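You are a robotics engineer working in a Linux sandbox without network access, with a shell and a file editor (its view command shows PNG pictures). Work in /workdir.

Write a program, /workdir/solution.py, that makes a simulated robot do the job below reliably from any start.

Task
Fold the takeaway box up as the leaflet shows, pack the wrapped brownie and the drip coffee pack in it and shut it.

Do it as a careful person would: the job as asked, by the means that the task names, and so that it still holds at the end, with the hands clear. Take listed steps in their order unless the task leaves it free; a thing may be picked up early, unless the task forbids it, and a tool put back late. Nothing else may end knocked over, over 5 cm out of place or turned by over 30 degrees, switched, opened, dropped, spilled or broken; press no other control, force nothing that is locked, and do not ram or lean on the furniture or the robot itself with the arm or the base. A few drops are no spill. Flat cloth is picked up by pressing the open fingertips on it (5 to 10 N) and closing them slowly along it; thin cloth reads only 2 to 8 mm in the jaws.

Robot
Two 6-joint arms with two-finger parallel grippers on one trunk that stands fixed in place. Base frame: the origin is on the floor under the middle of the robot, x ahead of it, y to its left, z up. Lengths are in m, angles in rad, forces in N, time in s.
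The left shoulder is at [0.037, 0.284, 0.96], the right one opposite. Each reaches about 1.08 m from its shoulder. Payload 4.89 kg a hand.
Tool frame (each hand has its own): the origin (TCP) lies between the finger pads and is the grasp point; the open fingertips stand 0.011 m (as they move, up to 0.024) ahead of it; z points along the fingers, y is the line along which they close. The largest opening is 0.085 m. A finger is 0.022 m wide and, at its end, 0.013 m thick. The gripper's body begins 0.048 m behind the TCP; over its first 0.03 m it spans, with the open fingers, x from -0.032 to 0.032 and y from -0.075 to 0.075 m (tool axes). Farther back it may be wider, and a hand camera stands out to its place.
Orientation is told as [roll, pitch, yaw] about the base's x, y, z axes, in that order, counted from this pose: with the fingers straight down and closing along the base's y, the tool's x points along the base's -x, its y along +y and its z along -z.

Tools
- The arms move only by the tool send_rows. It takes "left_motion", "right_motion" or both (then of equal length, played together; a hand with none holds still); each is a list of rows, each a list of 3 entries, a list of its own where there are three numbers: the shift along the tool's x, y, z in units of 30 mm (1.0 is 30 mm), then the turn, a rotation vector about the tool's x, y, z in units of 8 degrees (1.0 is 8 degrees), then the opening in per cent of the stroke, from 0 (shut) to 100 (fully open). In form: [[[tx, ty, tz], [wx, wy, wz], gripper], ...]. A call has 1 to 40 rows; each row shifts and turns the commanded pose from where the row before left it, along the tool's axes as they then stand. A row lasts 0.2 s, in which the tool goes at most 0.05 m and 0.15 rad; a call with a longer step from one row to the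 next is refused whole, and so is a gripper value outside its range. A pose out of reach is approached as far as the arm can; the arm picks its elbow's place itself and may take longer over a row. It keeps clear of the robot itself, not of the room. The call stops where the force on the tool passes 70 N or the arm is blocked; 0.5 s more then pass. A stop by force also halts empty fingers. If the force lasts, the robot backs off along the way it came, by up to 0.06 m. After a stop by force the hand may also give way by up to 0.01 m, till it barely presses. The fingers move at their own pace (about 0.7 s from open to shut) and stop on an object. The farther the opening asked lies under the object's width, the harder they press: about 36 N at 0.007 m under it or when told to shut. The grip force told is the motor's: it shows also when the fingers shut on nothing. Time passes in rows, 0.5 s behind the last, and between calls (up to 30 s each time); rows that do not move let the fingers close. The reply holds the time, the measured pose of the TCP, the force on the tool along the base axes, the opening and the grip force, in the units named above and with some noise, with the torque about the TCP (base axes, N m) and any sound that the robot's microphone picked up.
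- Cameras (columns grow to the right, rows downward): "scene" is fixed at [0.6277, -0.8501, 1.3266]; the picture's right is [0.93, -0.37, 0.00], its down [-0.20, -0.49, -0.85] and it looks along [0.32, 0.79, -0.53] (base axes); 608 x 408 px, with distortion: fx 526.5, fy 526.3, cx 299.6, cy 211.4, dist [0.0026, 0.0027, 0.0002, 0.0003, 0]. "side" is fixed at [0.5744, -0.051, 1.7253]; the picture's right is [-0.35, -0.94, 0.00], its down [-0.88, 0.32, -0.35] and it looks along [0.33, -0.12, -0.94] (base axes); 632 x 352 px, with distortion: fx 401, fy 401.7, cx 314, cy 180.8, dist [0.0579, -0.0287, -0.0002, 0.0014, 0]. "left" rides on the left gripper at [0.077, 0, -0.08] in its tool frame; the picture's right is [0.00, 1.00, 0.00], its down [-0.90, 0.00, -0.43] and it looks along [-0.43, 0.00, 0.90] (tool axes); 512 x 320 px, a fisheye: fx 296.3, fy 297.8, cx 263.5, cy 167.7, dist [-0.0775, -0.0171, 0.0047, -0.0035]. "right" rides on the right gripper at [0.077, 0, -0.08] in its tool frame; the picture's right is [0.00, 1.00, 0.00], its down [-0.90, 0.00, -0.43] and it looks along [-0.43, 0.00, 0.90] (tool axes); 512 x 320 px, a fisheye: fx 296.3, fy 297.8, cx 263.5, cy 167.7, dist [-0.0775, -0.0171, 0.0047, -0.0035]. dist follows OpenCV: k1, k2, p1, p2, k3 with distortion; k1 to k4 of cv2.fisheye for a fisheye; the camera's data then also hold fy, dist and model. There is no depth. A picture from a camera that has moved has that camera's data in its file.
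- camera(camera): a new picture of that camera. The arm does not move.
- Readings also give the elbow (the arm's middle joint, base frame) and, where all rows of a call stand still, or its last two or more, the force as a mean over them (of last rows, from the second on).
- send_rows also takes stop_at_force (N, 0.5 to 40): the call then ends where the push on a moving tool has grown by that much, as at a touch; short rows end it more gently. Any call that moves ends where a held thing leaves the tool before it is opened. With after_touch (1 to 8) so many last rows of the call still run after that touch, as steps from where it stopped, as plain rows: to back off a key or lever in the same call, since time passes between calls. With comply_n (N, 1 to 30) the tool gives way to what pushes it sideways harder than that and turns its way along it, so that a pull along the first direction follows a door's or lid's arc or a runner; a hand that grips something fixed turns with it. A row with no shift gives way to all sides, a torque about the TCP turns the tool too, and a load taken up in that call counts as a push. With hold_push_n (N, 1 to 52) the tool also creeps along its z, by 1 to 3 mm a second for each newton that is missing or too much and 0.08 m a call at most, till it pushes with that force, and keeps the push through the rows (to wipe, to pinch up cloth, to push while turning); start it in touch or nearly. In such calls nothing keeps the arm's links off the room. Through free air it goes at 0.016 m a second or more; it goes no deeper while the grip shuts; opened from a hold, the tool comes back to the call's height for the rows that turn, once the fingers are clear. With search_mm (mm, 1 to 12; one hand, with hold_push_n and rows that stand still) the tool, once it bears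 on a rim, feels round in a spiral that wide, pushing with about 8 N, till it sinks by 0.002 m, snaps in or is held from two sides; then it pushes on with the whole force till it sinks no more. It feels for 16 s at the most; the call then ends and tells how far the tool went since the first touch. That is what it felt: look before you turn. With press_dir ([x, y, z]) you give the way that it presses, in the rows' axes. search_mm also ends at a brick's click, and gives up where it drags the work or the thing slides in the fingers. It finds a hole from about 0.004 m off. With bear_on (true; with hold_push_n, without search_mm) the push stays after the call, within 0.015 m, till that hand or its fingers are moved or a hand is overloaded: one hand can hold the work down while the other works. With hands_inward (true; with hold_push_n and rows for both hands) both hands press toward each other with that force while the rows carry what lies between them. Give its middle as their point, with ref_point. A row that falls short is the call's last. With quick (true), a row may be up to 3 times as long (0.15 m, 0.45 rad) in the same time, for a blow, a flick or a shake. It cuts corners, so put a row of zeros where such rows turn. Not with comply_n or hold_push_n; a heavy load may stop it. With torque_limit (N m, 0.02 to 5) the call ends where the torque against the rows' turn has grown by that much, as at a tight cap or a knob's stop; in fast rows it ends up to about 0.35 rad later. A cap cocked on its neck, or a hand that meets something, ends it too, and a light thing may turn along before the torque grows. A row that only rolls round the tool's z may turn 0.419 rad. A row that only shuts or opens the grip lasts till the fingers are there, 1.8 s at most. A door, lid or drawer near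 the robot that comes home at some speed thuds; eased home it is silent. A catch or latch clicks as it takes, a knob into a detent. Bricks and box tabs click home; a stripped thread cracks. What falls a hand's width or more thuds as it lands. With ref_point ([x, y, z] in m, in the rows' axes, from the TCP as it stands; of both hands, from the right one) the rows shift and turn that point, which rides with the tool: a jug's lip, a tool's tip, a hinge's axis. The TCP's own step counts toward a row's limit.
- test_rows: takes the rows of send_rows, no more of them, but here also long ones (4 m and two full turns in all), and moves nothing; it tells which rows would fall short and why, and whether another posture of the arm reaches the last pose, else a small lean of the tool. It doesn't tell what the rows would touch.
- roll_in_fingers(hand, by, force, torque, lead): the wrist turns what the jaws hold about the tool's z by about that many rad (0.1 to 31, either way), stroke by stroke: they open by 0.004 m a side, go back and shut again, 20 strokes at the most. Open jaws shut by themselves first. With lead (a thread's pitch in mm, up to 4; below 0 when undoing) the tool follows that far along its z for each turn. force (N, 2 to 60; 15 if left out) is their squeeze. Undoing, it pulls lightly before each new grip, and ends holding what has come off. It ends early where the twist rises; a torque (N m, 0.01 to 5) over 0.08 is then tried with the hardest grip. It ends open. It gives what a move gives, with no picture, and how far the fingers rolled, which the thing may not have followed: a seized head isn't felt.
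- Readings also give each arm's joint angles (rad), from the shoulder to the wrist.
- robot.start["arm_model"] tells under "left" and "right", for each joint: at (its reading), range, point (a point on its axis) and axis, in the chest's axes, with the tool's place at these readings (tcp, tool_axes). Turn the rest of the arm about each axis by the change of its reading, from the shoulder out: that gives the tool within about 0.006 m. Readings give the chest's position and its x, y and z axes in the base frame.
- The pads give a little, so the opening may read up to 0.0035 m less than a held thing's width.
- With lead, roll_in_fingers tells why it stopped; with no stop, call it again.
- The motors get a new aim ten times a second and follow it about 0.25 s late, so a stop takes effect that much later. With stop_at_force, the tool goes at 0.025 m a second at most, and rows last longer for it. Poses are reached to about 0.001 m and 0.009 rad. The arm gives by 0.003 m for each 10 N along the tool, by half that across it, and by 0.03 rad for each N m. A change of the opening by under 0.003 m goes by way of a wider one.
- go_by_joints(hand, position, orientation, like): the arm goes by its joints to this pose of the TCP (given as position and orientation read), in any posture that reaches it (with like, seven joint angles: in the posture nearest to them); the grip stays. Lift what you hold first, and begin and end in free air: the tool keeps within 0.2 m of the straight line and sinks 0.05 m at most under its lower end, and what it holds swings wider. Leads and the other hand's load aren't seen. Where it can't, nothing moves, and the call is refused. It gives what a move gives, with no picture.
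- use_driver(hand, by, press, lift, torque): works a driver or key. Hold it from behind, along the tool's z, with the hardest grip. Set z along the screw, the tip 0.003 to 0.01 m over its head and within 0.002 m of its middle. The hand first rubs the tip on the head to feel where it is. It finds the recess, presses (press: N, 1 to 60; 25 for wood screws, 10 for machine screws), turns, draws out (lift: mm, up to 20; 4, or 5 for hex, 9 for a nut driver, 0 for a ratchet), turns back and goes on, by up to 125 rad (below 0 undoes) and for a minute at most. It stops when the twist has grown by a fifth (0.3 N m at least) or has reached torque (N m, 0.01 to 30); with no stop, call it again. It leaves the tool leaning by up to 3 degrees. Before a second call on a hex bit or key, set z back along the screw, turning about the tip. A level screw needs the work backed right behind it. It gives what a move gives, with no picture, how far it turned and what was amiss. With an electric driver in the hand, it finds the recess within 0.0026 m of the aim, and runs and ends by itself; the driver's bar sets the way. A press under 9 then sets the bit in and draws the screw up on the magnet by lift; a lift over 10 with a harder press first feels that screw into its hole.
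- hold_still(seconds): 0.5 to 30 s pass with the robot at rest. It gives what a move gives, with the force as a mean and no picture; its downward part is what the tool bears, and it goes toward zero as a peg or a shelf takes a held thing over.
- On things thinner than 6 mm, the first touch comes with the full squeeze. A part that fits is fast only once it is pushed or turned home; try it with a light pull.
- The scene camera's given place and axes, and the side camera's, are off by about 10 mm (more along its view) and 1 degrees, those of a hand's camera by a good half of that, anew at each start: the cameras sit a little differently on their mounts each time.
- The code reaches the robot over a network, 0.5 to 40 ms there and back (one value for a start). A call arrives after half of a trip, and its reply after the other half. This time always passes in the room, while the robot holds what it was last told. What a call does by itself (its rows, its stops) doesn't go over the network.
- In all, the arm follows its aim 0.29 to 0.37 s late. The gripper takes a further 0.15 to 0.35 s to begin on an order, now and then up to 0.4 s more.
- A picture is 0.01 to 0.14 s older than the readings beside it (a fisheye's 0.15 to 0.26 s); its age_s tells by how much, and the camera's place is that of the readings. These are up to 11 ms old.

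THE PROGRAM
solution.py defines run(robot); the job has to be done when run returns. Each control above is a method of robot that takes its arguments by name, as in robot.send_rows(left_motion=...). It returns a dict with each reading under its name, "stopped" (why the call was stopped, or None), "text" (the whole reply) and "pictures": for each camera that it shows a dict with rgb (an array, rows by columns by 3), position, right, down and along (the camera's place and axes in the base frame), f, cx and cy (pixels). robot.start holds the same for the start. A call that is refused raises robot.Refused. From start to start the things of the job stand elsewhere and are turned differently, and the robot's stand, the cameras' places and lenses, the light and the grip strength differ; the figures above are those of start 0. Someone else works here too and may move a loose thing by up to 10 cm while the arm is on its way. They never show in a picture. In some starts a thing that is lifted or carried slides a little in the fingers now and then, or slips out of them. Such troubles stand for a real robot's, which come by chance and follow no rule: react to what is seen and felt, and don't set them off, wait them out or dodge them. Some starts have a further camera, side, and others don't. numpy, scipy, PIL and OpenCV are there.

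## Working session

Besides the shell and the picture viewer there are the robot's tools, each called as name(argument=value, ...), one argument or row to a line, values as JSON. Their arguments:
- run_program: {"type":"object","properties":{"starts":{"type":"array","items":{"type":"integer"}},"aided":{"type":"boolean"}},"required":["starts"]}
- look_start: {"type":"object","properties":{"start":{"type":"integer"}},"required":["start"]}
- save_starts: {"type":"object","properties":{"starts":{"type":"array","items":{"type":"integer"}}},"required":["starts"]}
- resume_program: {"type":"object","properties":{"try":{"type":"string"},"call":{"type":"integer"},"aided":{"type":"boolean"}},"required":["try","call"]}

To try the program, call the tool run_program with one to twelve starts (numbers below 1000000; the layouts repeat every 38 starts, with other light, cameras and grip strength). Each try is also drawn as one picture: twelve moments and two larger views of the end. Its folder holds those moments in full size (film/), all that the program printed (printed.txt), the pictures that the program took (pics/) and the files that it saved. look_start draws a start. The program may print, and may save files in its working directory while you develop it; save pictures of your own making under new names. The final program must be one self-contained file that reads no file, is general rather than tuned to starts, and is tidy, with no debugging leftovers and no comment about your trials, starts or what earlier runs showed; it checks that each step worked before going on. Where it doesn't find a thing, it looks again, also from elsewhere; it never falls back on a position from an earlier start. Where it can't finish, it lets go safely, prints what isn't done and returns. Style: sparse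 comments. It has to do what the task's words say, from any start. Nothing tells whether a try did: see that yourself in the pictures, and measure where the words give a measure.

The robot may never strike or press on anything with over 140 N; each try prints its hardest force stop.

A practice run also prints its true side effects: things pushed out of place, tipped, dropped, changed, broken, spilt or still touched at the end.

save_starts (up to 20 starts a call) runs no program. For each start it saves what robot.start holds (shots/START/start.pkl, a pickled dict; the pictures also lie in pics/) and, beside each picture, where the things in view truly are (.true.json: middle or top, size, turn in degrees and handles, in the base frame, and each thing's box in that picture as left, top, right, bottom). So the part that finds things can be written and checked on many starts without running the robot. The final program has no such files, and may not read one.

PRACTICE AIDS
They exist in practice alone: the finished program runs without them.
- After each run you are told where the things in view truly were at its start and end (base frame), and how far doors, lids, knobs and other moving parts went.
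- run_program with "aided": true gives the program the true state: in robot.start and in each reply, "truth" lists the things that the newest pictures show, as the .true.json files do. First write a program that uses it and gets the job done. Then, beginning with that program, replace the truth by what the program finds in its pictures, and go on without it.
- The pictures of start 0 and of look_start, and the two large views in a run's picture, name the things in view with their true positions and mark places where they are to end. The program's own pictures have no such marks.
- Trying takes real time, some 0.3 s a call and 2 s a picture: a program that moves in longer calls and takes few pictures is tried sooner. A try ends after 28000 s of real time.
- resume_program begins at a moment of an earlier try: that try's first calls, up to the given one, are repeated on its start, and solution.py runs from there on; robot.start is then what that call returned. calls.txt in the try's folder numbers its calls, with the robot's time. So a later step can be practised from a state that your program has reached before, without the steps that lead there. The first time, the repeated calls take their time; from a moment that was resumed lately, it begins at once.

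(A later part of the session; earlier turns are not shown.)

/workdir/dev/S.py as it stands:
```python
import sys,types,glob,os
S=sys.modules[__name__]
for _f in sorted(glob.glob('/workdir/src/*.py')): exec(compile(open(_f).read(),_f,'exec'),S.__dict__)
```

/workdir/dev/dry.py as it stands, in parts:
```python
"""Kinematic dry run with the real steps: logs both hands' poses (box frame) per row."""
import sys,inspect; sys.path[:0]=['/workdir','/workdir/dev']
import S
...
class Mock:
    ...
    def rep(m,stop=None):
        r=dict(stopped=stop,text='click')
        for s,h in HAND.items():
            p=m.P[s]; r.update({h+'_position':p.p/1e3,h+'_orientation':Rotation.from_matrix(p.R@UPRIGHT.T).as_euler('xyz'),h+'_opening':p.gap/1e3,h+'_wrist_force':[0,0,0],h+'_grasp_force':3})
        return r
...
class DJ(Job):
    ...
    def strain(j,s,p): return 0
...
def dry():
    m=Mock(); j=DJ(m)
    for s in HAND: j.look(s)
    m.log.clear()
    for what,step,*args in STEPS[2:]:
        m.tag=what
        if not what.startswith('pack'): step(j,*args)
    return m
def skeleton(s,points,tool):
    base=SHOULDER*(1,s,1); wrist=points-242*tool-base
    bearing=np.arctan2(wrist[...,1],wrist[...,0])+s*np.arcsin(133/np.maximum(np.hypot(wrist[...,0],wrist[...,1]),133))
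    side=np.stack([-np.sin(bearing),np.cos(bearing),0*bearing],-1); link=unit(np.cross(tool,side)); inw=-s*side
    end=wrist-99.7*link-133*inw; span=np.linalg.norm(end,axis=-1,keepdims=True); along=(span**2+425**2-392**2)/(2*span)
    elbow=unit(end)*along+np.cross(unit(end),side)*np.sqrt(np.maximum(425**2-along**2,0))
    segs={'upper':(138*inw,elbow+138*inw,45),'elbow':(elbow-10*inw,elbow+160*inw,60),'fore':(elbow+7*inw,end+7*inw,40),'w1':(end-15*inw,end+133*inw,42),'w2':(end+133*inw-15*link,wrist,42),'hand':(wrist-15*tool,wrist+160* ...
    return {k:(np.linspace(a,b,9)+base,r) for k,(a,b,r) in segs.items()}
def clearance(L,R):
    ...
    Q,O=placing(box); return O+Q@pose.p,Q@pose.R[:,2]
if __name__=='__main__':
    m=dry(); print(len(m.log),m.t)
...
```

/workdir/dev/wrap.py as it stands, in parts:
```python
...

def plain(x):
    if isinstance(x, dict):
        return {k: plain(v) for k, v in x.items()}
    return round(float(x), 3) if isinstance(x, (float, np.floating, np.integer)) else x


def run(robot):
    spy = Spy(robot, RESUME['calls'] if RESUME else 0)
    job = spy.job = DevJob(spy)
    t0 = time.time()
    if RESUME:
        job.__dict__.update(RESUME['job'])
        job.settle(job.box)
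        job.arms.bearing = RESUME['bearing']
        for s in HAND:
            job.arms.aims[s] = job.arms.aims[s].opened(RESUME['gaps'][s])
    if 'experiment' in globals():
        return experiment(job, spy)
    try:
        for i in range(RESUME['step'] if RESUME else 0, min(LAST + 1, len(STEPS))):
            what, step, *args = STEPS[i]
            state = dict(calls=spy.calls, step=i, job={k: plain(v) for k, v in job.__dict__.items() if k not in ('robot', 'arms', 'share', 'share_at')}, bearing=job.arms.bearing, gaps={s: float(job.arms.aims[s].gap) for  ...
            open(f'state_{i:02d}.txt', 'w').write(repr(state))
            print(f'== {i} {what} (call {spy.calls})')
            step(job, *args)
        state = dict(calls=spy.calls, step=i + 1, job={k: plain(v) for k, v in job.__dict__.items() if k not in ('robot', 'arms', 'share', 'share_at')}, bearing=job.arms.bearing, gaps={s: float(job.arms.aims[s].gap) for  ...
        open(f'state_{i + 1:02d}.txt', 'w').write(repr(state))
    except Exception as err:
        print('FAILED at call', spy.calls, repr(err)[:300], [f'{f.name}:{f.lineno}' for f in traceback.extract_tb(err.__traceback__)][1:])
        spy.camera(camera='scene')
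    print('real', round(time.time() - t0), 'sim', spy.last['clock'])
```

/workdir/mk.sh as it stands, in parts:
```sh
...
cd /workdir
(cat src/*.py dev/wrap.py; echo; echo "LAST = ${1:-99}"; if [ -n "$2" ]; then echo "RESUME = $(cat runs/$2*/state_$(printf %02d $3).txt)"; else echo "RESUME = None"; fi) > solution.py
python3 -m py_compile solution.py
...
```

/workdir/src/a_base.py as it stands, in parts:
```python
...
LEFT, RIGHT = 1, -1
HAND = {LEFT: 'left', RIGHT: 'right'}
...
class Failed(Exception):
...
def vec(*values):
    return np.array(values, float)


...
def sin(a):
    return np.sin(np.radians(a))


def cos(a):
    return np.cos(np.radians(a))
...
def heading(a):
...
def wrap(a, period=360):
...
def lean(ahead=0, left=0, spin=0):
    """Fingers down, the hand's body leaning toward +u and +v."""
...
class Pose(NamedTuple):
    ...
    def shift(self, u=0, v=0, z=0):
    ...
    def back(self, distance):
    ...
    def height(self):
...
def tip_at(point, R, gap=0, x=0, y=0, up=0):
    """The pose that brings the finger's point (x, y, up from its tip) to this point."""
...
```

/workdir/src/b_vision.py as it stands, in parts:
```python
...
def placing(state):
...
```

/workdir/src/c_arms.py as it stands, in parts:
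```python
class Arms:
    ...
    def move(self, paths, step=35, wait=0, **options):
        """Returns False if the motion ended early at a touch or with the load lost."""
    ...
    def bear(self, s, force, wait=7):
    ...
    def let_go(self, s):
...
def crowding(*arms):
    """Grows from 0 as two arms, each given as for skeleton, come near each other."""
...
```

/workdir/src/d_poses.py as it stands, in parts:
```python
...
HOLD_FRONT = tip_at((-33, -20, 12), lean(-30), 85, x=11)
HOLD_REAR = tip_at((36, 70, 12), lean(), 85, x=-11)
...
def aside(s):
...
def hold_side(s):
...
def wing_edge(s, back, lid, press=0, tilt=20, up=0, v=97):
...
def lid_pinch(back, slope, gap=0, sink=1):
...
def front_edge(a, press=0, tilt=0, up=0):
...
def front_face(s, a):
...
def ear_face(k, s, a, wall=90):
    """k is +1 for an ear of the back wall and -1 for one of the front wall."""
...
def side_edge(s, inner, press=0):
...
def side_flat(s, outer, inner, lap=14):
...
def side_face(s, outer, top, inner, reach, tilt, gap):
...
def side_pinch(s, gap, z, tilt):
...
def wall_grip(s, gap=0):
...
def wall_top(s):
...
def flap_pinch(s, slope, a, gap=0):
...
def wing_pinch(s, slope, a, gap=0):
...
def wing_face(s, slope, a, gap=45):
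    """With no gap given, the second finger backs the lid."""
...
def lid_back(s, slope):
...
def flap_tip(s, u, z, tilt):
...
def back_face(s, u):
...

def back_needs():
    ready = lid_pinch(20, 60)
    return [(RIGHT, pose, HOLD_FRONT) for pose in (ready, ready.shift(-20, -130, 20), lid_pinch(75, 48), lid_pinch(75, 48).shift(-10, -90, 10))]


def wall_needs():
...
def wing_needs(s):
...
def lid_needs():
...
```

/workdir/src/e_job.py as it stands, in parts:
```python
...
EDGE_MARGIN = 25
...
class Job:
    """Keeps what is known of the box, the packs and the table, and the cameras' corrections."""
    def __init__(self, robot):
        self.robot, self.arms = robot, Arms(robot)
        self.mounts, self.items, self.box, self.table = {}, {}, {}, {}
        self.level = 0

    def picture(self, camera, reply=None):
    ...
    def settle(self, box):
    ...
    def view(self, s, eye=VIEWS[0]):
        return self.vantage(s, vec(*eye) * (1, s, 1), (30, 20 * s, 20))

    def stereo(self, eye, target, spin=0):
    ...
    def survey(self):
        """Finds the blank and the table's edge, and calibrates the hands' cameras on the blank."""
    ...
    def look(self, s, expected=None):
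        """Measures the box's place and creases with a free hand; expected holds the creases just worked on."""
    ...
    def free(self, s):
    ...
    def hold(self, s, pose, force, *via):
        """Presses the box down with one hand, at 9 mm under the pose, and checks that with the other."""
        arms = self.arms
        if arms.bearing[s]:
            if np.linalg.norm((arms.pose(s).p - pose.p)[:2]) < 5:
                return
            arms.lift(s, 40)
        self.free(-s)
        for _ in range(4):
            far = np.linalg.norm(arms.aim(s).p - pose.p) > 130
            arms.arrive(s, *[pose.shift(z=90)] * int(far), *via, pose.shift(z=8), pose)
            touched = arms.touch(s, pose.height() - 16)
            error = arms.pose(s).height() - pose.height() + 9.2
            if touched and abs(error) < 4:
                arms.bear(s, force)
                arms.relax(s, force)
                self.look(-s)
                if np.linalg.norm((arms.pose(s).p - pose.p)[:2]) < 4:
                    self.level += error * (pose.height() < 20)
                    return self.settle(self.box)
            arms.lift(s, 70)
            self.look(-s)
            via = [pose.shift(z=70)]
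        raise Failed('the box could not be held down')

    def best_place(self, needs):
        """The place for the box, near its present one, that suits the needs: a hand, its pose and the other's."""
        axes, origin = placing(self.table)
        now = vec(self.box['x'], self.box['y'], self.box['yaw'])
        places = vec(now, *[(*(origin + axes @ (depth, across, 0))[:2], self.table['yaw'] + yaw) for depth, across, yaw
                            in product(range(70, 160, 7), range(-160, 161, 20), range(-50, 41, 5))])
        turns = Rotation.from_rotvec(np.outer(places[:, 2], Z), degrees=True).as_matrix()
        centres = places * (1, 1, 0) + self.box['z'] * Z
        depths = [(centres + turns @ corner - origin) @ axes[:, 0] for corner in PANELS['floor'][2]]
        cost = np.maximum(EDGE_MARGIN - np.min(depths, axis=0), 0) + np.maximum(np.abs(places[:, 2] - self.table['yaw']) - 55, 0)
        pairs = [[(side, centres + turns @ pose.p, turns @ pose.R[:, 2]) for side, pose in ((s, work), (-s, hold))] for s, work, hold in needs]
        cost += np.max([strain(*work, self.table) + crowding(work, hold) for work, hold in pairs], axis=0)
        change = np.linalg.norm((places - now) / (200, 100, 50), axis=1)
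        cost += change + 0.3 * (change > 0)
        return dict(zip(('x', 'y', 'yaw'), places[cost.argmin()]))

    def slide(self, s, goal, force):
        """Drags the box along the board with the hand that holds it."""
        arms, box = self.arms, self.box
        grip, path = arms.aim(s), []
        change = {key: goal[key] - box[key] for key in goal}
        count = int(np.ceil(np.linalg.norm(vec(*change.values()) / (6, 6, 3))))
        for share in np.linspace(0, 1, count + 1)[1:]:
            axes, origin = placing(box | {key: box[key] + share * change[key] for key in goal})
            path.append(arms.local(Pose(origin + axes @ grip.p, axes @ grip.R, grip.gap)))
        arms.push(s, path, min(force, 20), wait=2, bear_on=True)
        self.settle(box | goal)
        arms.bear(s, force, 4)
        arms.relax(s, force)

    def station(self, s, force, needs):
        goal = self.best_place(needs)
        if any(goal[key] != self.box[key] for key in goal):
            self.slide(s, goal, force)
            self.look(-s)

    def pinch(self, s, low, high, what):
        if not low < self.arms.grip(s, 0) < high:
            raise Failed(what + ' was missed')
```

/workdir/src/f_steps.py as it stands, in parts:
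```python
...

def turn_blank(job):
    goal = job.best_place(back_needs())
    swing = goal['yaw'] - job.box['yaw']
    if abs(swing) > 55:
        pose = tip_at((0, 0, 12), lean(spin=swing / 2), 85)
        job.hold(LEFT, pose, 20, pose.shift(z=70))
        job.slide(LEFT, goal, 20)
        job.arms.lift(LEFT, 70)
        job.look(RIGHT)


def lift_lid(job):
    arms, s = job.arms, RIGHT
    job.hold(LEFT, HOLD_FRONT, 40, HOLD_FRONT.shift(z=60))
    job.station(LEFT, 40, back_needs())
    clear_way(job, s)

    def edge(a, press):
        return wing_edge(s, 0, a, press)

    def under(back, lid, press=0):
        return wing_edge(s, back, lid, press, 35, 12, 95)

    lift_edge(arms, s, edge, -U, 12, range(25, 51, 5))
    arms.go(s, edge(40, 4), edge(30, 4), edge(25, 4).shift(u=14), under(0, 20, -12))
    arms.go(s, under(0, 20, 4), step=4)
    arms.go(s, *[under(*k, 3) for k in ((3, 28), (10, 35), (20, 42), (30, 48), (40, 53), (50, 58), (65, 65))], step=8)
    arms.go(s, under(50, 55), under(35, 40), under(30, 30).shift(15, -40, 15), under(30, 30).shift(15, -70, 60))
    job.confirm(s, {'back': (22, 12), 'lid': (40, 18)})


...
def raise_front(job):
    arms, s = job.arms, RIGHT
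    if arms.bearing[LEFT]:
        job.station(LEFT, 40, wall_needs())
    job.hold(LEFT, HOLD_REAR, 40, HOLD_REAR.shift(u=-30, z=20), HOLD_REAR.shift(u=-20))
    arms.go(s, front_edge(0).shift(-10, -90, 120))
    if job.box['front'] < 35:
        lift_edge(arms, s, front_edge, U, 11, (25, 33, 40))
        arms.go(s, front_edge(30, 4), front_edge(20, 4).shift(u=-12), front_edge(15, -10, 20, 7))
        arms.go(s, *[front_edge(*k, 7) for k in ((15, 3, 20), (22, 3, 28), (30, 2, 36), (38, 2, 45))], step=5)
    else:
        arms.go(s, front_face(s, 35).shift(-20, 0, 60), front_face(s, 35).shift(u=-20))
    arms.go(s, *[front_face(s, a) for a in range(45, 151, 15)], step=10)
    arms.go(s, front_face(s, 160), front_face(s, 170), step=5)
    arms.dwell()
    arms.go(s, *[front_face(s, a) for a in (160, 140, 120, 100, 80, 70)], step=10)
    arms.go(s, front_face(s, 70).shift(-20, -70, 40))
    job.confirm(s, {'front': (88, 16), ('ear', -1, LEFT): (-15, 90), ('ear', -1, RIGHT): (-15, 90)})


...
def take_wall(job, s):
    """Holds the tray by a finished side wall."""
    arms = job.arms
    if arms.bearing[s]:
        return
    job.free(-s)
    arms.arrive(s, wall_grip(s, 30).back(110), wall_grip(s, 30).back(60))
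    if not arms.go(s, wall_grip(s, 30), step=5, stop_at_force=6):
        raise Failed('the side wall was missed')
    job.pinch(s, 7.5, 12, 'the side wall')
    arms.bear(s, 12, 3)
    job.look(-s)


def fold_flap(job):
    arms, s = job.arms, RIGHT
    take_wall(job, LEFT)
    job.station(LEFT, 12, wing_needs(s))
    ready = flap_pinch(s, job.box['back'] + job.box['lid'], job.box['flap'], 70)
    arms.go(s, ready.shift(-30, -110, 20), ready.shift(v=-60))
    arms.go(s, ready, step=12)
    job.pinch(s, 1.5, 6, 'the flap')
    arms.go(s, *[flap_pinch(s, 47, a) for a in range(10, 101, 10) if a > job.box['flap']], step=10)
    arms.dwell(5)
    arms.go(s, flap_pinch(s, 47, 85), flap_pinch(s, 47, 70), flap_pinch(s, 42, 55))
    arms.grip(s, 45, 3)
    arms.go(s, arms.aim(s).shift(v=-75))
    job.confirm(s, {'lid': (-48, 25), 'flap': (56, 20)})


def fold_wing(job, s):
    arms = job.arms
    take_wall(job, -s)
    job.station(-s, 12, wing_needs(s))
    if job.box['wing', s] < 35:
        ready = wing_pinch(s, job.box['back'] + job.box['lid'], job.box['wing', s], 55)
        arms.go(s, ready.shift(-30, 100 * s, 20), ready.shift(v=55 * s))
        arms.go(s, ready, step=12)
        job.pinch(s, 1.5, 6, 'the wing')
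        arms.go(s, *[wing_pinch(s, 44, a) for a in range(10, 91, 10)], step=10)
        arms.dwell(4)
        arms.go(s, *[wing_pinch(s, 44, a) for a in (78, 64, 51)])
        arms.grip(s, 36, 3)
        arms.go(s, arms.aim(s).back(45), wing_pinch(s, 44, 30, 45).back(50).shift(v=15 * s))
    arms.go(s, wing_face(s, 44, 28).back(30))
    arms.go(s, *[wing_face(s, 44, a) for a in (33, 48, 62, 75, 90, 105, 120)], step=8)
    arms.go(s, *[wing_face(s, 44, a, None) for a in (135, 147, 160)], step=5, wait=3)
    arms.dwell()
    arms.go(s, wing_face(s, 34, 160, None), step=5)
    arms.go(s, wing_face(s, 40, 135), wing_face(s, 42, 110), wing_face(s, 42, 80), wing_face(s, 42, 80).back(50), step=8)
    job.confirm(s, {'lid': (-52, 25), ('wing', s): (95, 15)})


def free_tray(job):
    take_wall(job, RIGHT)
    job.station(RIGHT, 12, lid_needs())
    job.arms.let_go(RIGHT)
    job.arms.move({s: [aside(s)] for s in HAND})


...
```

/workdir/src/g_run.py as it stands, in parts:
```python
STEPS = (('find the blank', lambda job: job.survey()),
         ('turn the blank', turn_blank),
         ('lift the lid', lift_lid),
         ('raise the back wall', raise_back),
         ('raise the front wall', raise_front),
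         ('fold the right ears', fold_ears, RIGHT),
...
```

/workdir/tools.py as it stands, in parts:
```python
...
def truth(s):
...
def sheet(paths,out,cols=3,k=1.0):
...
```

```bash
cd /workdir && cat > dev/scan7.py <<'EOF'
from dry import *
import tools
m=dry()
G=vec(*product(range(70,160,21),range(-160,161,40),range(-50,41,10)))
def table(n):
    b=tools.truth(n)['takeaway box']; yaw=45 if n in (1,4) else 0; O=np.array(b['centre'])*1e3-(219 if n==8 else 138)*heading(yaw)
    return dict(x=O[0],y=O[1],z=748,yaw=yaw)
TT=[table(n) for n in (1,4,0,8,6)]
for what,*_ in STEPS[2:]:
    L=[x for x in m.log if x[0]==what]
    L=[x for i,x in enumerate(L) if (i%3==0 or i+1==len(L) or L[i+1][3]!=x[3])]
    if not L: continue
    cs=[]; line=''
    for T in TT:
        ax,O=placing(T); C=O+(G*(1,1,0))@ax.T; Q=Rotation.from_rotvec(np.outer(G[:,2]+T['yaw'],Z),degrees=True).as_matrix(); c=[]
        for _,P,mv,w in L:
            W={s:(s,C+Q@P[s].p,Q@P[s].R[:,2]) for s in HAND}
            c.append(np.max([S.strain(*W[s],T)*(not w.startswith('look')) for s in mv],0)+crowding(*W.values()))
        cs.append(c); c=np.array(c).max(0); line+=f' | {(c<1).sum()} {G[c.argmin()].astype(int)} {c.min():.1f}'
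    print(what,line)
    c=np.hstack(cs); best=np.concatenate([np.full(len(G),np.array(x).max(0).min()) for x in cs]); bad=c.max(0)>best+1.5
    while bad.sum()>.005*len(bad):
        K=(c>best+.8)&bad; j=K.sum(1).argmax(); bad&=~K[j]; x=L[j]; s=x[2][0]
        print('     ',K[j].sum(),x[3],s,np.round(x[1][s].p),np.round(x[1][s].R[:,2],2),'other',np.round(x[1][-s].p),flush=True)
EOF
time python3 dev/scan7.py
```

```text
lift the lid  | 162 [ 70 -40 -30] 0.0 | 155 [ 70 -80 -40] 0.0 | 163 [  70 -160  -20] 0.0 | 275 [  70 -160  -40] 0.0 | 259 [  70 -160  -50] 0.0
      852 lift_edge:35 -1 [ 192. -102.   46.] [ 0.11  0.33 -0.94] other [-29. -20.  18.]
      194 hold:161 1 [-28. 120. 180.] [ 0.08 -0.46 -0.89] other [ -27. -148.  193.]
      85 hold:161 1 [-29. -20.  87.] [ 0.5  -0.   -0.87] other [ -27. -148.  193.]
      31 lift_lid:54 -1 [ 155. -175.  161.] [ 0.18  0.55 -0.82] other [-29. -20.  18.]
raise the back wall  | 119 [ 70 -80 -50] 0.0 | 68 [ 70 -40 -50] 0.0 | 190 [  70 -160  -50] 0.0 | 221 [  70 -160  -50] 0.0 | 216 [  70 -160  -50] 0.0
      1383 raise_back:71 -1 [112. -67. 116.] [-0.47  0.71 -0.53] other [-29. -20.  18.]
      31 raise_back:72 -1 [ 102. -157.  126.] [-0.47  0.71 -0.53] other [-29. -20.  18.]
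raise the front wall  | 257 [ 70 -40 -50] 0.0 | 272 [ 70 -40 -50] 0.0 | 179 [ 70 -40   0] 0.0 | 294 [  70 -160  -20] 0.0 | 278 [  70 -160  -10] 0.0
      422 hold:157 1 [-29. -20.  28.] [ 0.5  -0.   -0.87] other [ -27. -148.  193.]
      401 lift_edge:35 -1 [-98. -50.  60.] [-0.  0. -1.] other [25. 70. 14.]
      83 hold:161 1 [25. 70. 23.] [ 0.  0. -1.] other [ -27. -148.  193.]
fold the right ears  | 205 [ 70 -40 -50] 0.0 | 146 [ 70 -40 -50] 0.0 | 136 [ 70 -40   0] 0.0 | 316 [  70 -160  -40] 0.0 | 323 [  70 -160  -50] 0.0
      880 fold_ear:103 -1 [  97. -169.   67.] [-0.06  0.8  -0.6 ] other [ 0. 80. 14.]
      203 hold:157 1 [25. 70. 54.] [ 0.  0. -1.] other [ -27. -148.  193.]
fold the left ears  | 93 [ 70 -80  10] 0.0 | 180 [ 70 -80 -20] 0.0 | 182 [ 70 -80  10] 0.0 | 287 [  70 -160  -10] 0.0 | 278 [  70 -160  -10] 0.0
      933 fold_ear:103 1 [ 97. 154.  38.] [-0.06 -0.8  -0.6 ] other [ -0. -80.  14.]
      158 let_go:125 1 [  0.  80. 109.] [ 0.  0. -1.] other [ -27. -148.  193.]
      71 look:29 1 [-22. 135. 176.] [ 0.   -0.43 -0.9 ] other [ -27. -148.  193.]
      15 hold:161 -1 [  0. -80.  86.] [-0. -0. -1.] other [-27. 148. 193.]
square the walls  | 13 [112 160   0] 0.4 | 150 [  70 -120  -20] 0.0 | 204 [  70 -160   20] 0.0 | 319 [  70 -160  -10] 0.0 | 332 [  70 -160  -20] 0.0
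      748 square_walls:130 1 [142. 140. 113.] [ 0.18 -0.55 -0.82] other [ -0. -80.  14.]
      389 square_walls:123 1 [-105.   50.   53.] [ 0.71 -0.   -0.71] other [ -0. -80.  14.]
      21 square_walls:132 1 [118. 163. 123.] [ 0.18 -0.55 -0.82] other [ -0. -80.  14.]
      7 square_walls:130 1 [-105.  160.  113.] [ 0.71 -0.   -0.71] other [ -0. -80.  14.]
raise the left side  | 63 [ 70 120 -20] 0.0 | 121 [ 70 -80 -20] 0.0 | 216 [ 70 -80  20] 0.0 | 387 [  70 -160  -30] 0.0 | 401 [  70 -160  -30] 0.0
      662 raise_side:149 1 [  0.  72. 123.] [-0.  0. -1.] other [ -0. -80.  14.]
      321 lift_edge:35 1 [-10. 202. 159.] [-0.09 -0.19 -0.98] other [ -0. -80.  14.]
lock the left side  | 33 [ 91 160   0] 0.0 | 81 [ 70 -80 -20] 0.0 | 217 [ 70 -80  10] 0.0 | 319 [  70 -160  -20] 0.0 | 315 [  70 -160  -20] 0.0
      813 lock_side:159 1 [  0. 243.  96.] [-0.   -0.91 -0.41] other [ -0. -80.  14.]
      421 lock_side:173 1 [-0. 77. 40.] [ 0.   -0.03 -1.  ] other [ -0. -80.  14.]
raise the right side  | 237 [  70 -120  -50] 0.0 | 276 [  70 -120  -50] 0.0 | 329 [  70 -120  -20] 0.0 | 421 [  70 -160  -50] 0.0 | 405 [  70 -160  -50] 0.0
      303 raise_side:149 -1 [ -0. -72. 123.] [-0. -0. -1.] other [-13.  85.  46.]
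      92 lift_edge:35 -1 [ -17. -179.  174.] [-0.09  0.35 -0.93] other [-13.  85.  46.]
      70 take_wall:198 1 [-32. 110. 170.] [ 0.14 -0.23 -0.96] other [ -27. -148.  193.]
      21 take_wall:198 1 [-31.  85. 130.] [ 0.21  0.   -0.98] other [ -27. -148.  193.]
lock the right side  | 181 [  70 -160  -50] 0.0 | 175 [  70 -160  -50] 0.0 | 323 [  70 -160  -50] 0.0 | 364 [  70 -160  -50] 0.0 | 362 [  70 -160  -50] 0.0
      791 lock_side:159 -1 [  -0. -243.   96.] [ 0.    0.91 -0.41] other [-13.  85.  46.]
      25 lock_side:173 -1 [ -0. -77.  40.] [-0.    0.03 -1.  ] other [-13.  85.  46.]
fold the flap  | 128 [ 70 120 -10] 0.0 | 75 [ 70 120 -50] 0.0 | 211 [  70 -160  -40] 0.0 | 248 [  70 -160  -30] 0.0 | 246 [  70 -160  -50] 0.0
      1324 fold_flap:211 -1 [ 120. -129.  152.] [-0.32  0.87 -0.38] other [-13.  85.  46.]
fold the right wing  | 119 [ 70 -80 -50] 0.0 | 72 [ 70 -40 -50] 0.0 | 202 [  70 -160  -30] 0.0 | 243 [  70 -160  -20] 0.0 | 243 [  70 -160  -10] 0.0
      1343 fold_wing:236 -1 [ 110. -158.   99.] [-0.36  0.87 -0.35] other [-13.  85.  46.]
fold the left wing  | 20 [70 40 20] 0.0 | 58 [ 70 -80  10] 0.0 | 122 [ 70 -80  40] 0.0 | 199 [  70 -160   40] 0.0 | 199 [  70 -120    0] 0.0
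      1384 fold_wing:236 1 [110. 158.  99.] [-0.36 -0.87 -0.35] other [-13. -85.  46.]
      187 let_go:125 1 [-29.  85. 140.] [ 0.21  0.   -0.98] other [ -27. -148.  193.]
      22 fold_wing:231 1 [ 56.  77. 129.] [ 0.24 -0.   -0.97] other [-13. -85.  46.]
      13 look:29 1 [-28. 136. 182.] [ 0.04 -0.43 -0.9 ] other [ -27. -148.  193.]
free the tray  | 223 [  70 -160  -20] 0.0 | 292 [  70 -160  -30] 0.0 | 344 [  70 -160  -20] 0.0 | 417 [  70 -160  -40] 0.0 | 426 [  70 -160  -40] 0.0
      355 free_tray:249 1 [-82. 223. 164.] [ 0.01 -0.18 -0.98] other [ -83. -202.  147.]
      93 free_tray:249 1 [-41. 167. 186.] [-0.   -0.45 -0.89] other [ -42. -114.  141.]
      46 free_tray:249 1 [-110.  260.  150.] [ 0. -0. -1.] other [-110. -260.  150.]
swing the lid  | 31 [ 70 160  10] 0.0 | 126 [  70 -120    0] 0.0 | 93 [  70 -120   40] 0.0 | 249 [  70 -160   10] 0.0 | 266 [  70 -160    0] 0.0
      981 swing_lid:378 1 [137.  95. 128.] [-0.   -0.42 -0.91] other [  -0. -102.   81.]
      302 hold:161 -1 [  -0. -135.  140.] [ 0.    0.42 -0.91] other [-110.  260.  150.]
      106 swing_lid:378 1 [137.  12. 113.] [-0.   -0.42 -0.91] other [  -0. -102.   81.]
      18 swing_lid:378 1 [ 97. 162. 173.] [-0.   -0.42 -0.91] other [  -0. -102.   81.]
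tuck the flap  | 222 [  70 -120  -20] 0.0 | 247 [  70 -120  -20] 0.0 | 235 [  70 -120   20] 0.0 | 391 [  70 -160  -30] 0.0 | 393 [  70 -160  -40] 0.0
      522 tuck_flap:390 1 [-44. 143. 189.] [-0.08 -0.48 -0.87] other [  -0. -102.   81.]
      87 tuck_flap:402 -1 [  -0. -132.  132.] [ 0.    0.42 -0.91] other [-73. 129. 147.]
      71 tuck_flap:390 1 [-87.  39. 116.] [-0.39 -0.31 -0.87] other [  -0. -102.   81.]
square the box  | 179 [  70 -120    0] 0.0 | 259 [ 70 -80 -20] 0.0 | 156 [ 70 -80  30] 0.0 | 356 [  70 -160  -10] 0.0 | 378 [  70 -160  -20] 0.0
      586 square_box:409 1 [ 81.  49. 126.] [-0.   -0.37 -0.93] other [  -0. -102.   81.]
      185 hold:161 -1 [  -0. -117.  115.] [ 0.    0.42 -0.91] other [-27. 148. 193.]
      49 square_box:416 1 [ 73.   9. 130.] [-0.   -0.37 -0.93] other [  -0. -102.   81.]
      36 square_box:409 1 [ 38. 101. 161.] [ 0.   -0.44 -0.9 ] other [  -0. -102.   81.]
real	0m36.413s
user	0m36.410s
sys	0m0.180s
```

```bash
cd /workdir && for r in 069_start2 069_start16 065_start16 065_start2; do grep -A4 "slide:[0-9]*<station" runs/$r/log.txt | grep -v "^--" | cut -c1-175; echo; done | head -60
```

```text
20 t=31 push:406<slide:810<station:818 l* p=[-53,-13,16] h=0.4 g=87.0/4 F=[6,0,20] r p=[-28,-148,195] h=158.8 g=85.0/0 F=[1,1,0]   
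21 t=33 push:406<bear:409<slide:812 l* p=[-27,-19,16] h=0.0 g=87.0/3 F=[2,3,40] r p=[22,-147,195] h=159.2 g=85.0/0 F=[0,0,0]   
22 t=34 push:406<relax:417<slide:813 l* p=[-27,-19,16] h=0.0 g=87.0/4 F=[3,1,40] r p=[22,-147,195] h=159.2 g=85.0/0 F=[0,-1,0]   
23 t=35 push:406<relax:417<slide:813 l* p=[-27,-19,16] h=-0.0 g=87.0/4 F=[1,-1,40] r p=[22,-147,195] h=159.2 g=85.0/0 F=[0,0,-1]   
24 t=37 look:718<look:1363<station:819 l p=[-27,-18,16] h=-0.1 g=87.0/4 F=[-1,-1,40] r* p=[-27,-148,194] h=158.2 g=85.0/0 F=[1,0,0]   
292 t=572 push:406<slide:810<station:818 l p=[-24,148,189] h=153.4 g=85.0/0 F=[0,0,0] r* p=[-30,-91,47] h=21.2 g=9.6/34 F=[3,3,13] tR=83,iR=98,oR=90,eFR=89,eBR=89,front=91,wR=
293 t=574 push:406<bear:409<slide:812 l p=[13,154,189] h=153.4 g=85.0/0 F=[0,1,-1] r* p=[-11,-84,47] h=21.3 g=9.6/34 F=[4,0,11] tR=83,iR=98,oR=90,eFR=89,eBR=89,front=91,wR=93,
294 t=575 push:406<relax:417<slide:813 l p=[13,154,189] h=153.5 g=85.0/0 F=[0,0,0] r* p=[-11,-84,47] h=21.3 g=9.6/34 F=[-2,0,12] tR=83,iR=98,oR=90,eFR=89,eBR=89,front=91,wR=93
295 t=576 look:718<look:1363<station:819 l* p=[-26,150,188] h=152.3 g=85.0/0 F=[1,-1,0] r p=[-11,-84,47] h=21.3 g=9.6/34 F=[-2,0,12] tR=83,iR=98,oR=90,eFR=89,eBR=89,front=91,w
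297 t=579 fold_wing:1070 l* p=[88,173,97] h=56.5 g=55.1/0 F=[0,0,0] r p=[-13,-86,47] h=21.2 g=9.6/33 F=[-1,1,12] tR=83,iR=98,oR=90,eFR=89,eBR=89,wL=1,front=91,wR=93,back=91,eB

20 t=32 push:406<slide:810<station:818 l* p=[-75,-10,16] h=0.5 g=87.6/2 F=[5,-1,17] r p=[-27,-149,195] h=159.2 g=85.3/0 F=[-1,0,0]   
21 t=34 push:406<bear:409<slide:812 l* p=[-30,-19,16] h=0.3 g=87.6/2 F=[1,1,39] r p=[52,-141,195] h=159.7 g=85.3/0 F=[1,0,1]   
22 t=36 look:718<look:1363<station:819 l p=[-30,-19,16] h=0.3 g=87.6/2 F=[1,3,40] r* p=[-29,-149,195] h=159.0 g=85.3/0 F=[0,1,0]   
24 t=39 lift_edge:833<lift_lid:875 l p=[-31,-18,16] h=0.1 g=87.6/2 F=[1,-1,40] r* p=[194,-102,61] h=36.1 g=0.0/16 F=[0,1,0]   
25 t=40 lift_edge:835<lift_lid:875 l p=[-31,-17,16] h=0.1 g=87.6/2 F=[2,-1,41] r* p=[192,-103,31] h=6.7 g=0.0/16 F=[0,0,0]   

20 t=34 push:406<slide:798<station:806 l* p=[-76,-11,14] h=-1.5 g=87.6 F=[6,-3,21] r p=[-28,-149,193] h=156.8 g=85.3 F=[0,1,0]   
21 t=36 push:406<bear:409<slide:800 l* p=[-30,-19,14] h=-1.6 g=87.7 F=[2,2,41] r p=[52,-140,193] h=157.3 g=85.3 F=[0,0,0]   
22 t=37 push:406<relax:417<slide:801 l* p=[-30,-19,14] h=-1.6 g=87.7 F=[1,-1,40] r p=[52,-140,193] h=157.3 g=85.3 F=[0,0,0]   
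23 t=39 look:717<look:1320<station:807 l p=[-30,-19,14] h=-1.6 g=87.7 F=[2,-1,40] r* p=[-30,-149,195] h=158.9 g=85.3 F=[1,0,0]   
25 t=42 bite:817<raise_back:843 l p=[-30,-18,14] h=-1.6 g=87.7 F=[1,0,41] r* p=[192,-101,35] h=10.6 g=0.0 F=[0,0,0]   
50 t=101 push:406<slide:798<station:806 l* p=[-35,-18,14] h=-1.3 g=87.7 F=[7,2,20] r p=[-28,-148,190] h=154.7 g=84.9 F=[0,0,0] back=77,eBR=-29,lid=-39,eBL=-29  
51 t=102 push:406<bear:409<slide:800 l* p=[-30,-16,13] h=-1.6 g=87.7 F=[4,2,39] r p=[-27,-146,191] h=155.1 g=84.9 F=[0,0,-1] back=77,eBR=-29,lid=-39,eBL=-29  
52 t=104 push:406<relax:417<slide:801 l* p=[-30,-16,13] h=-1.6 g=87.7 F=[-1,1,42] r p=[-27,-146,191] h=155.4 g=84.9 F=[1,0,0] back=77,eBR=-29,lid=-39,eBL=-29  
53 t=106 look:717<look:1320<station:807 l p=[-30,-16,13] h=-1.6 g=87.7 F=[0,3,41] r* p=[-28,-149,191] h=155.9 g=84.9 F=[0,0,0] back=77,eBR=-29,lid=-39,eBL=-29  
55 t=108 lift:420<raise_front:874 l* p=[-33,-17,32] h=17.0 g=85.2 F=[0,0,0] r p=[-28,-151,191] h=155.8 g=84.9 F=[0,-1,-1] back=77,eBR=-29,lid=-39,eBL=-29  

20 t=32 push:406<slide:798<station:806 l* p=[-53,-13,14] h=-1.1 g=87.3 F=[6,-2,19] r p=[-27,-149,193] h=156.9 g=85.0 F=[0,1,0]   
21 t=34 push:406<bear:409<slide:800 l* p=[-27,-18,14] h=-1.4 g=87.3 F=[3,2,40] r p=[22,-147,193] h=157.3 g=85.0 F=[0,0,-2]   
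22 t=35 push:406<relax:417<slide:801 l* p=[-27,-18,14] h=-1.5 g=87.3 F=[0,1,40] r p=[22,-147,193] h=157.4 g=85.0 F=[0,-1,0]   
23 t=36 look:717<look:1320<station:807 l p=[-27,-18,14] h=-1.6 g=87.3 F=[0,1,40] r* p=[-27,-148,194] h=158.2 g=85.0 F=[0,0,-1]   
25 t=40 bite:817<raise_back:843 l p=[-30,-16,14] h=-1.6 g=87.3 F=[0,2,42] r* p=[189,-101,33] h=7.9 g=0.1 F=[1,0,-1]   
```

```bash
cd /workdir && python3 -c "
import tools,numpy as np
from PIL import Image
f=['runs/069_start1/pics/023_right.png','runs/069_start1/pics/029_right.png','runs/069_start1/film/03_27s.png','runs/069_start1/film/04_34s.png']
tools.sheet([np.array(Image.open(x).convert('RGB').resize((608,400))) for x in f],'v/a.png',2,1)"; sed -n 17,26p runs/069_start1/calls.txt
```

```text
17 27.4 s send_rows
18 29.6 s send_rows
19 29.6 s camera
20 33.7 s send_rows
21 35.3 s send_rows
22 36.6 s send_rows
23 38.5 s send_rows
24 38.5 s camera
25 41.6 s send_rows
26 42.6 s send_rows
```

View /workdir/v/a.png

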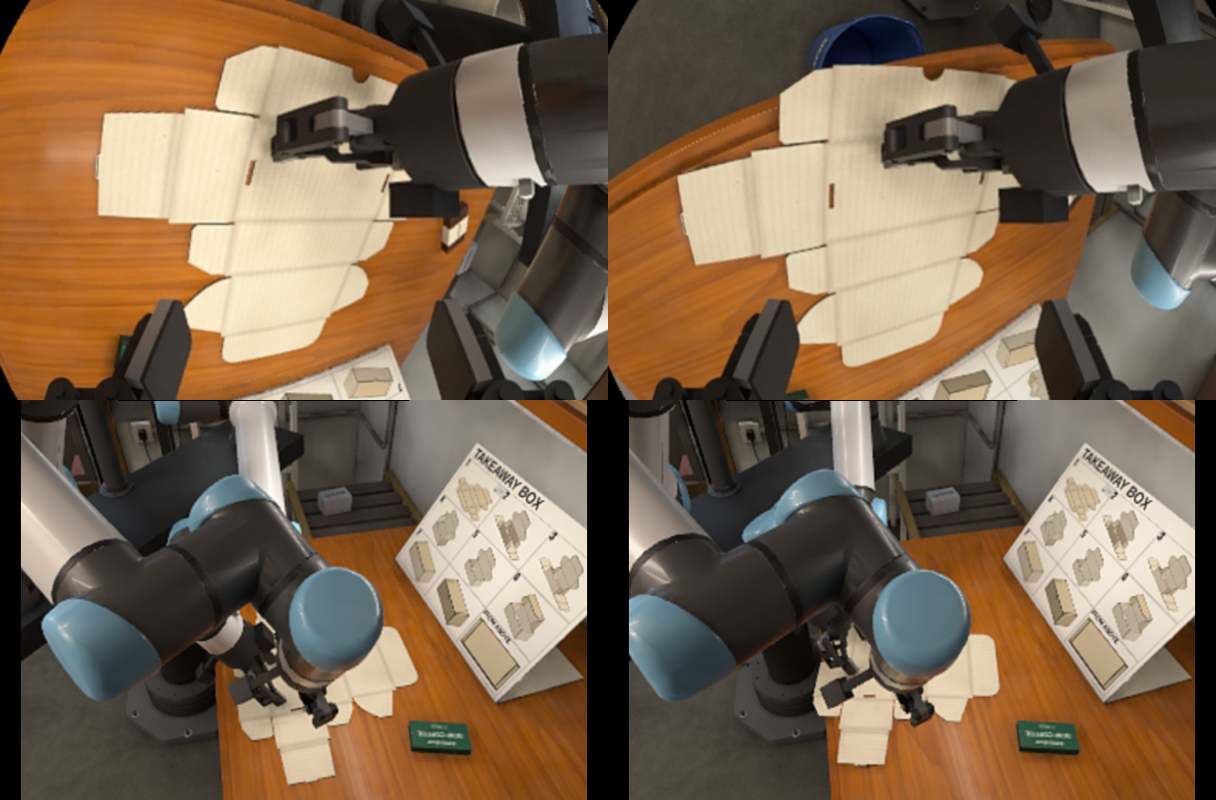

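```bash
cd /workdir && python3 - <<'EOF'
p='src/d_poses.py'; s=open(p).read()
s=s[:s.index("def back_needs(")]
open(p,'w').write(s)

p='src/e_job.py'; s=open(p).read()
s=s.replace("""        self.level = 0
""","""        self.level, self.held = 0, None
""")
s=s.replace("""        return self.vantage(s, vec(*eye) * (1, s, 1), (30, 20 * s, 20))
""","""        poses = [self.vantage(s, (vec(*eye) + out * V) * (1, s, 1), (30, 20 * s, 20)) for out in (0, 40, 80)]
        other = self.arms.aims[-s]
        return min(poses, key=lambda pose: max(crowding((s, self.arms.world(pose).p, self.arms.axes @ pose.R[:, 2]), (-s, other.p, other.R[:, 2])), 0.3))
""")
s=s.replace("""                    self.level += error * (pose.height() < 20)
""","""                    self.level += error * (pose.height() < 20)
                    self.held = s, force, pose
""")
a=s.index("    def best_place("); b=s.index("    def slide(")
s=s[:a]+'''    def hardship(self, step, places):
        """How hard the step's poses are for the arms with the box at each place (x, y, yaw)."""
        turns = Rotation.from_rotvec(np.outer(places[:, 2], Z), degrees=True).as_matrix()
        centres = places * (1, 1, 0) + self.box['z'] * Z
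        hold, *works = [(s, centres + turns @ pose.p, turns @ pose.R[:, 2])
                        for s, pose in ((-step.s, step.hold), *[(step.s, pose) for pose in step.poses])]
        return np.max([strain(*work, self.table) + crowding(work, hold) for work in works], axis=0) + strain(*hold, self.table)

    def best_place(self, steps):
        """A place for the box, near its present one, that suits the first of the steps and if it can the others."""
        axes, origin = placing(self.table)
        now = vec(self.box['x'], self.box['y'], self.box['yaw'])
        places = vec(now, *[(*(origin + axes @ (depth, across, 0))[:2], self.table['yaw'] + yaw) for depth, across, yaw
                            in product(range(70, 155, 12), range(-160, 161, 20), range(-50, 41, 6))])
        yaws = places[:, 2] - self.table['yaw']
        margins = (places[:, :2] - origin[:2]) @ axes[:2, 0] - 44 * cos(yaws) - 88 * np.abs(sin(yaws))
        cost = np.maximum(EDGE_MARGIN - margins, 0) + np.maximum(np.abs(yaws) - 55, 0) + self.hardship(steps[0], places)
        if cost[0] > 0.8:
            cost += np.linalg.norm((places - now) / (200, 100, 50), axis=1)
            cost += sum(np.minimum(self.hardship(step, places), 2) * 0.4 for step in steps[1:5])
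            now = places[cost.argmin()]
        return dict(zip(('x', 'y', 'yaw'), now))

'''+s[b:]
a=s.index("    def station("); b=s.index("    def pinch(")
s=s[:a]+'''    def station(self, steps):
        \"\"\"Drags the held box to where the next steps are within reach.\"\"\"
        for _ in range(3):
            (s, force, pose), goal = self.held, self.best_place(steps)
            if np.linalg.norm([goal[key] - self.box[key] for key in goal]) < 7:
                return
            self.slide(s, goal, force)
            self.look(-s)
            if pose:
                self.hold(s, pose, force)

'''+s[b:]
open(p,'w').write(s)

p='src/f_steps.py'; s=open(p).read()
a=s.index("def turn_blank("); b=s.index("def lift_lid(")
s=s[:a]+'''def hold_blank(job, s):
    \"\"\"Turns the blank till its lid points away from the robot and holds it by its floor.\"\"\"
    for _ in range(3):
        if abs(job.box['yaw'] - job.table['yaw']) < 55:
            return job.hold(-s, HOLD_FRONT, 40, HOLD_FRONT.shift(z=60))
        goal = job.best_place(STEPS[2:])
        pose = tip_at((0, 0, 12), lean(spin=(goal['yaw'] - job.box['yaw']) / -2), 85)
        job.hold(-s, pose, 20)
        job.slide(-s, goal, 20)
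        job.free(-s)
    raise Failed('the blank could not be turned')


'''+s[b:]
import re
for n in ('lift_lid','raise_back','raise_front','square_walls','fold_flap','swing_lid','tuck_flap','square_box'):
    s=re.sub(r"def %s\(job\):\n    arms, s = job.arms, \w+\n"%n, "def %s(job, s):\n    arms = job.arms\n"%n, s)
s=s.replace("    job.station(LEFT, 40, back_needs())\n","").replace("    if arms.bearing[LEFT]:\n        job.station(LEFT, 40, wall_needs())\n","")
s=s.replace("    job.station(LEFT, 12, wing_needs(s))\n","").replace("    job.station(-s, 12, wing_needs(s))\n","")
s=s.replace("""def free_tray(job):
    take_wall(job, RIGHT)
    job.station(RIGHT, 12, lid_needs())
    job.arms.let_go(RIGHT)
    job.arms.move({s: [aside(s)] for s in HAND})
""","""def free_tray(job, s):
    job.free(-s)
    job.arms.move({s: [aside(s)] for s in HAND})
""")
s=s.replace("""    arms.bear(s, 12, 3)
""","""    arms.bear(s, 12, 3)
    job.held = s, 12, None
""")
open(p,'w').write(s)
open('src/g_run.py','w').write('''class Step(NamedTuple):
    """s is the working hand, hold the other hand's pose, and poses are those that are hardest to reach."""
    words: str
    action: object
    s: object
    hold: Pose = None
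    poses: tuple = ()


def ear_step(s):
    start = ear_face(1, s, -50).shift(u=9)
    return Step(f'fold the {HAND[s]} ears', fold_ears, s, hold_side(-s), (start.shift(v=60 * s, z=60), start.shift(v=35 * s), hold_side(s).shift(z=95)))


def side_steps(s, hold):
    return (Step(f'raise the {HAND[s]} side', raise_side, s, hold, (side_flat(s, 92, 38), side_edge(s, 0).shift(z=120))),
            Step(f'lock the {HAND[s]} side', lock_side, s, hold, (side_face(s, 40, 0, 10, 8, 66, 0).shift(v=70 * s, z=70), side_pinch(s, 28, 16, 2))))


def wing_step(s):
    return Step(f'fold the {HAND[s]} wing', fold_wing, s, wall_grip(-s), (wing_face(s, 44, 28).back(30), wing_pinch(s, 44, 90)))


STEPS = (Step('find the blank', lambda job, s: job.survey(), RIGHT),
         Step('hold the blank', hold_blank, RIGHT),
         Step('lift the lid', lift_lid, RIGHT, HOLD_FRONT, (wing_edge(RIGHT, 0, 0, -9).shift(z=30), wing_edge(RIGHT, 30, 30, 0, 35).shift(15, -70, 60))),
         Step('raise the back wall', raise_back, RIGHT, HOLD_FRONT, (lid_pinch(20, 60).shift(-20, -130, 20), lid_pinch(75, 48), lid_pinch(75, 48).shift(-10, -90, 10))),
         Step('raise the front wall', raise_front, RIGHT, HOLD_REAR, (front_edge(0).shift(z=30), front_edge(40))),
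         ear_step(RIGHT), ear_step(LEFT),
         Step('square the walls', square_walls, LEFT, hold_side(RIGHT), (wing_edge(LEFT, 78, -45, -20, 35, 16), wing_edge(LEFT, 78, -45, -20, 35, 16).shift(v=70), front_face(LEFT, 60).shift(u=-10))),
         *side_steps(LEFT, hold_side(RIGHT)), *side_steps(RIGHT, wall_grip(LEFT)),
         Step('fold the flap', fold_flap, RIGHT, wall_grip(LEFT), (flap_pinch(RIGHT, 47, 0).shift(v=-60),)),
         wing_step(RIGHT), wing_step(LEFT),
         Step('free the tray', free_tray, LEFT, wall_top(RIGHT), (lid_back(LEFT, 34).shift(12, 0, 20), lid_back(LEFT, 34).shift(12, 110, 20), flap_tip(LEFT, -50, 90, 24), back_face(LEFT, 70).shift(z=50))),
         Step('pack the coffee', pack, 'coffee'),
         Step('pack the brownie', pack, 'brownie'),
         Step('swing the lid', swing_lid, LEFT),
         Step('tuck the flap', tuck_flap, LEFT),
         Step('square the box', square_box, LEFT))


def do_step(job, index):
    step = STEPS[index]
    if step.poses and any(job.arms.bearing.values()):
        job.station([later for later in STEPS[index:] if later.poses])
    step.action(job, step.s)
''')
p='src/f_steps.py'; s=open(p).read()
s=s.replace("job.best_place(STEPS[2:])","job.best_place(STEPS[2:7])")
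open(p,'w').write(s)
p='dev/wrap.py'; s=open(p).read()
s=s.replace("what, step, *args = STEPS[i]","what = STEPS[i].words").replace("step(job, *args)","do_step(job, i)")
s=s.replace("""def plain(x):
""","""def plain(x):
    if isinstance(x, Pose):
        return ('Pose', x.p.tolist(), x.R.tolist(), float(x.gap))
    if isinstance(x, tuple):
        return tuple(map(plain, x))
""").replace("""        job.settle(job.box)
        job.arms.bearing""","""        job.settle(job.box)
        if job.held and job.held[2]:
            job.held = (*job.held[:2], Pose(vec(*job.held[2][1]), vec(*job.held[2][2]), job.held[2][3]))
        job.arms.bearing""")
open(p,'w').write(s)
EOF
cat > dev/dry2.py <<'EOF'
"""Kinematic dry run in the world frame with real stationing."""
import sys,time; sys.path[:0]=['/workdir','/workdir/dev']
import dry
from dry import *
import tools
def table(n):
    b=tools.truth(n)['takeaway box']; yaw=45 if n in (1,4) else 0; O=np.array(b['centre'])*1e3-(219 if n==8 else 138)*heading(yaw)
    return dict(x=O[0],y=O[1],z=748,yaw=yaw),dict(x=b['centre'][0]*1e3,y=b['centre'][1]*1e3,z=748,yaw=wrap(b['yaw']+90))
class WJ(DJ):
    strain,vantage,station=Job.strain,Job.vantage,Job.station
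    def slide(j,s,goal,f):
        super().slide(s,goal,f); ax,o=placing(j.table); j.notes.append(f"{j.robot.tag[:14]}:{np.round((placing(j.box)[1]-o)@ax).astype(int)[:2].tolist()},{j.box['yaw']-j.table['yaw']:.0f}")
def world(n,pack_too=False):
    m=Mock(); j=WJ(m); j.table,b=table(n); j.settle(j.box|b); j.notes=[]
    for s in HAND: m.P[s]=j.arms.aims[s]=j.arms.world(j.vantage(s,vec(-170,210*s,250),(-40,20*s,0)))
    j.arms.last=m.rep()
    for i,st in enumerate(STEPS):
        m.tag=st.words
        if i and not st.words.startswith('pack'): do_step(j,i)
    return m,j
if __name__=='__main__':
  for n in map(int,sys.argv[1:]):
    t=time.time(); m,j=world(n); L=m.log
    print('start',n,f'{time.time()-t:.0f}s',' '.join(j.notes))
    W={s:(vec(*[x[1][s].p for x in L]),vec(*[x[1][s].R[:,2] for x in L])) for s in HAND}
    st=np.max([S.strain(s,*W[s],j.table) for s in HAND],0); c=clearance(*[skeleton(s,*W[s]) for s in HAND]); cl=np.min(list(c.values()),0); seen={}
    for i,x in enumerate(L):
        if st[i]>1.2 or cl[i]<30:
            o=seen.setdefault((x[0],x[3],x[2]),[0,999,None]); o[0]=max(o[0],st[i])
            if cl[i]<o[1]: o[1:]=cl[i],min(c,key=lambda k:c[k][i])
    for k,o in seen.items(): print('    ',*k,f'strain {o[0]:.1f} clear {o[1]:.0f}',o[2])
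EOF
python3 dev/dry2.py 1 4 0 8 2 6 7 16
```

```text
start 1 7s raise the back:[82, 120],-8 fold the left :[82, 100],4 square the wal:[82, 140],-2 lock the right:[82, 160],-8 fold the left :[106, 140],28
     square the walls square_walls:122 (1,) strain 0.0 clear 8 ('hand', 'upper')
     square the walls square_walls:129 (1,) strain 0.0 clear 8 ('hand', 'upper')
     swing the lid hold:163 (-1,) strain 0.0 clear 23 ('hand', 'upper')
     swing the lid hold:164 (-1,) strain 0.0 clear 22 ('hand', 'upper')
     swing the lid hold:167 (-1,) strain 0.0 clear 22 ('hand', 'upper')
start 4 7s lift the lid:[82, 80],-8 raise the back:[106, 160],-26 fold the left :[82, 140],4 lock the right:[106, 160],-26 fold the left :[118, 120],28
     swing the lid hold:163 (-1,) strain 0.0 clear 28 ('hand', 'elbow')
     swing the lid hold:164 (-1,) strain 0.0 clear 28 ('hand', 'elbow')
     swing the lid hold:167 (-1,) strain 0.0 clear 28 ('hand', 'elbow')
start 0 5s lift the lid:[82, 0],-8 fold the left :[94, 40],16
start 8 6s hold the blank:[106, -20],-14 fold the left :[82, -20],-2
     hold the blank hold:163 (1,) strain 0.1 clear -77 ('w2', 'hand')
     hold the blank hold:164 (1,) strain 0.0 clear -66 ('fore', 'hand')
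     hold the blank hold:167 (1,) strain 0.0 clear -66 ('fore', 'hand')
     hold the blank look:29 (-1,) strain 0.0 clear -70 ('fore', 'hand')
     hold the blank slide:211 (1,) strain 0.0 clear -77 ('w1', 'hand')
     hold the blank slide:213 (1,) strain 0.0 clear -63 ('w1', 'hand')
     hold the blank let_go:124 (1,) strain 0.0 clear -74 ('w1', 'hand')
     hold the blank let_go:125 (1,) strain 0.0 clear -79 ('w1', 'hand')
     hold the blank look:29 (1,) strain 0.0 clear -71 ('fore', 'hand')
start 2 6s raise the back:[106, 0],-8 fold the left :[82, 0],-2
start 6 6s lift the lid:[94, 0],-8 fold the left :[94, 0],4
start 7 5s lift the lid:[94, 0],-8 fold the left :[94, 0],4
start 16 5s lift the lid:[82, 0],-8 raise the back:[94, 0],-14 fold the left :[94, 0],10
```

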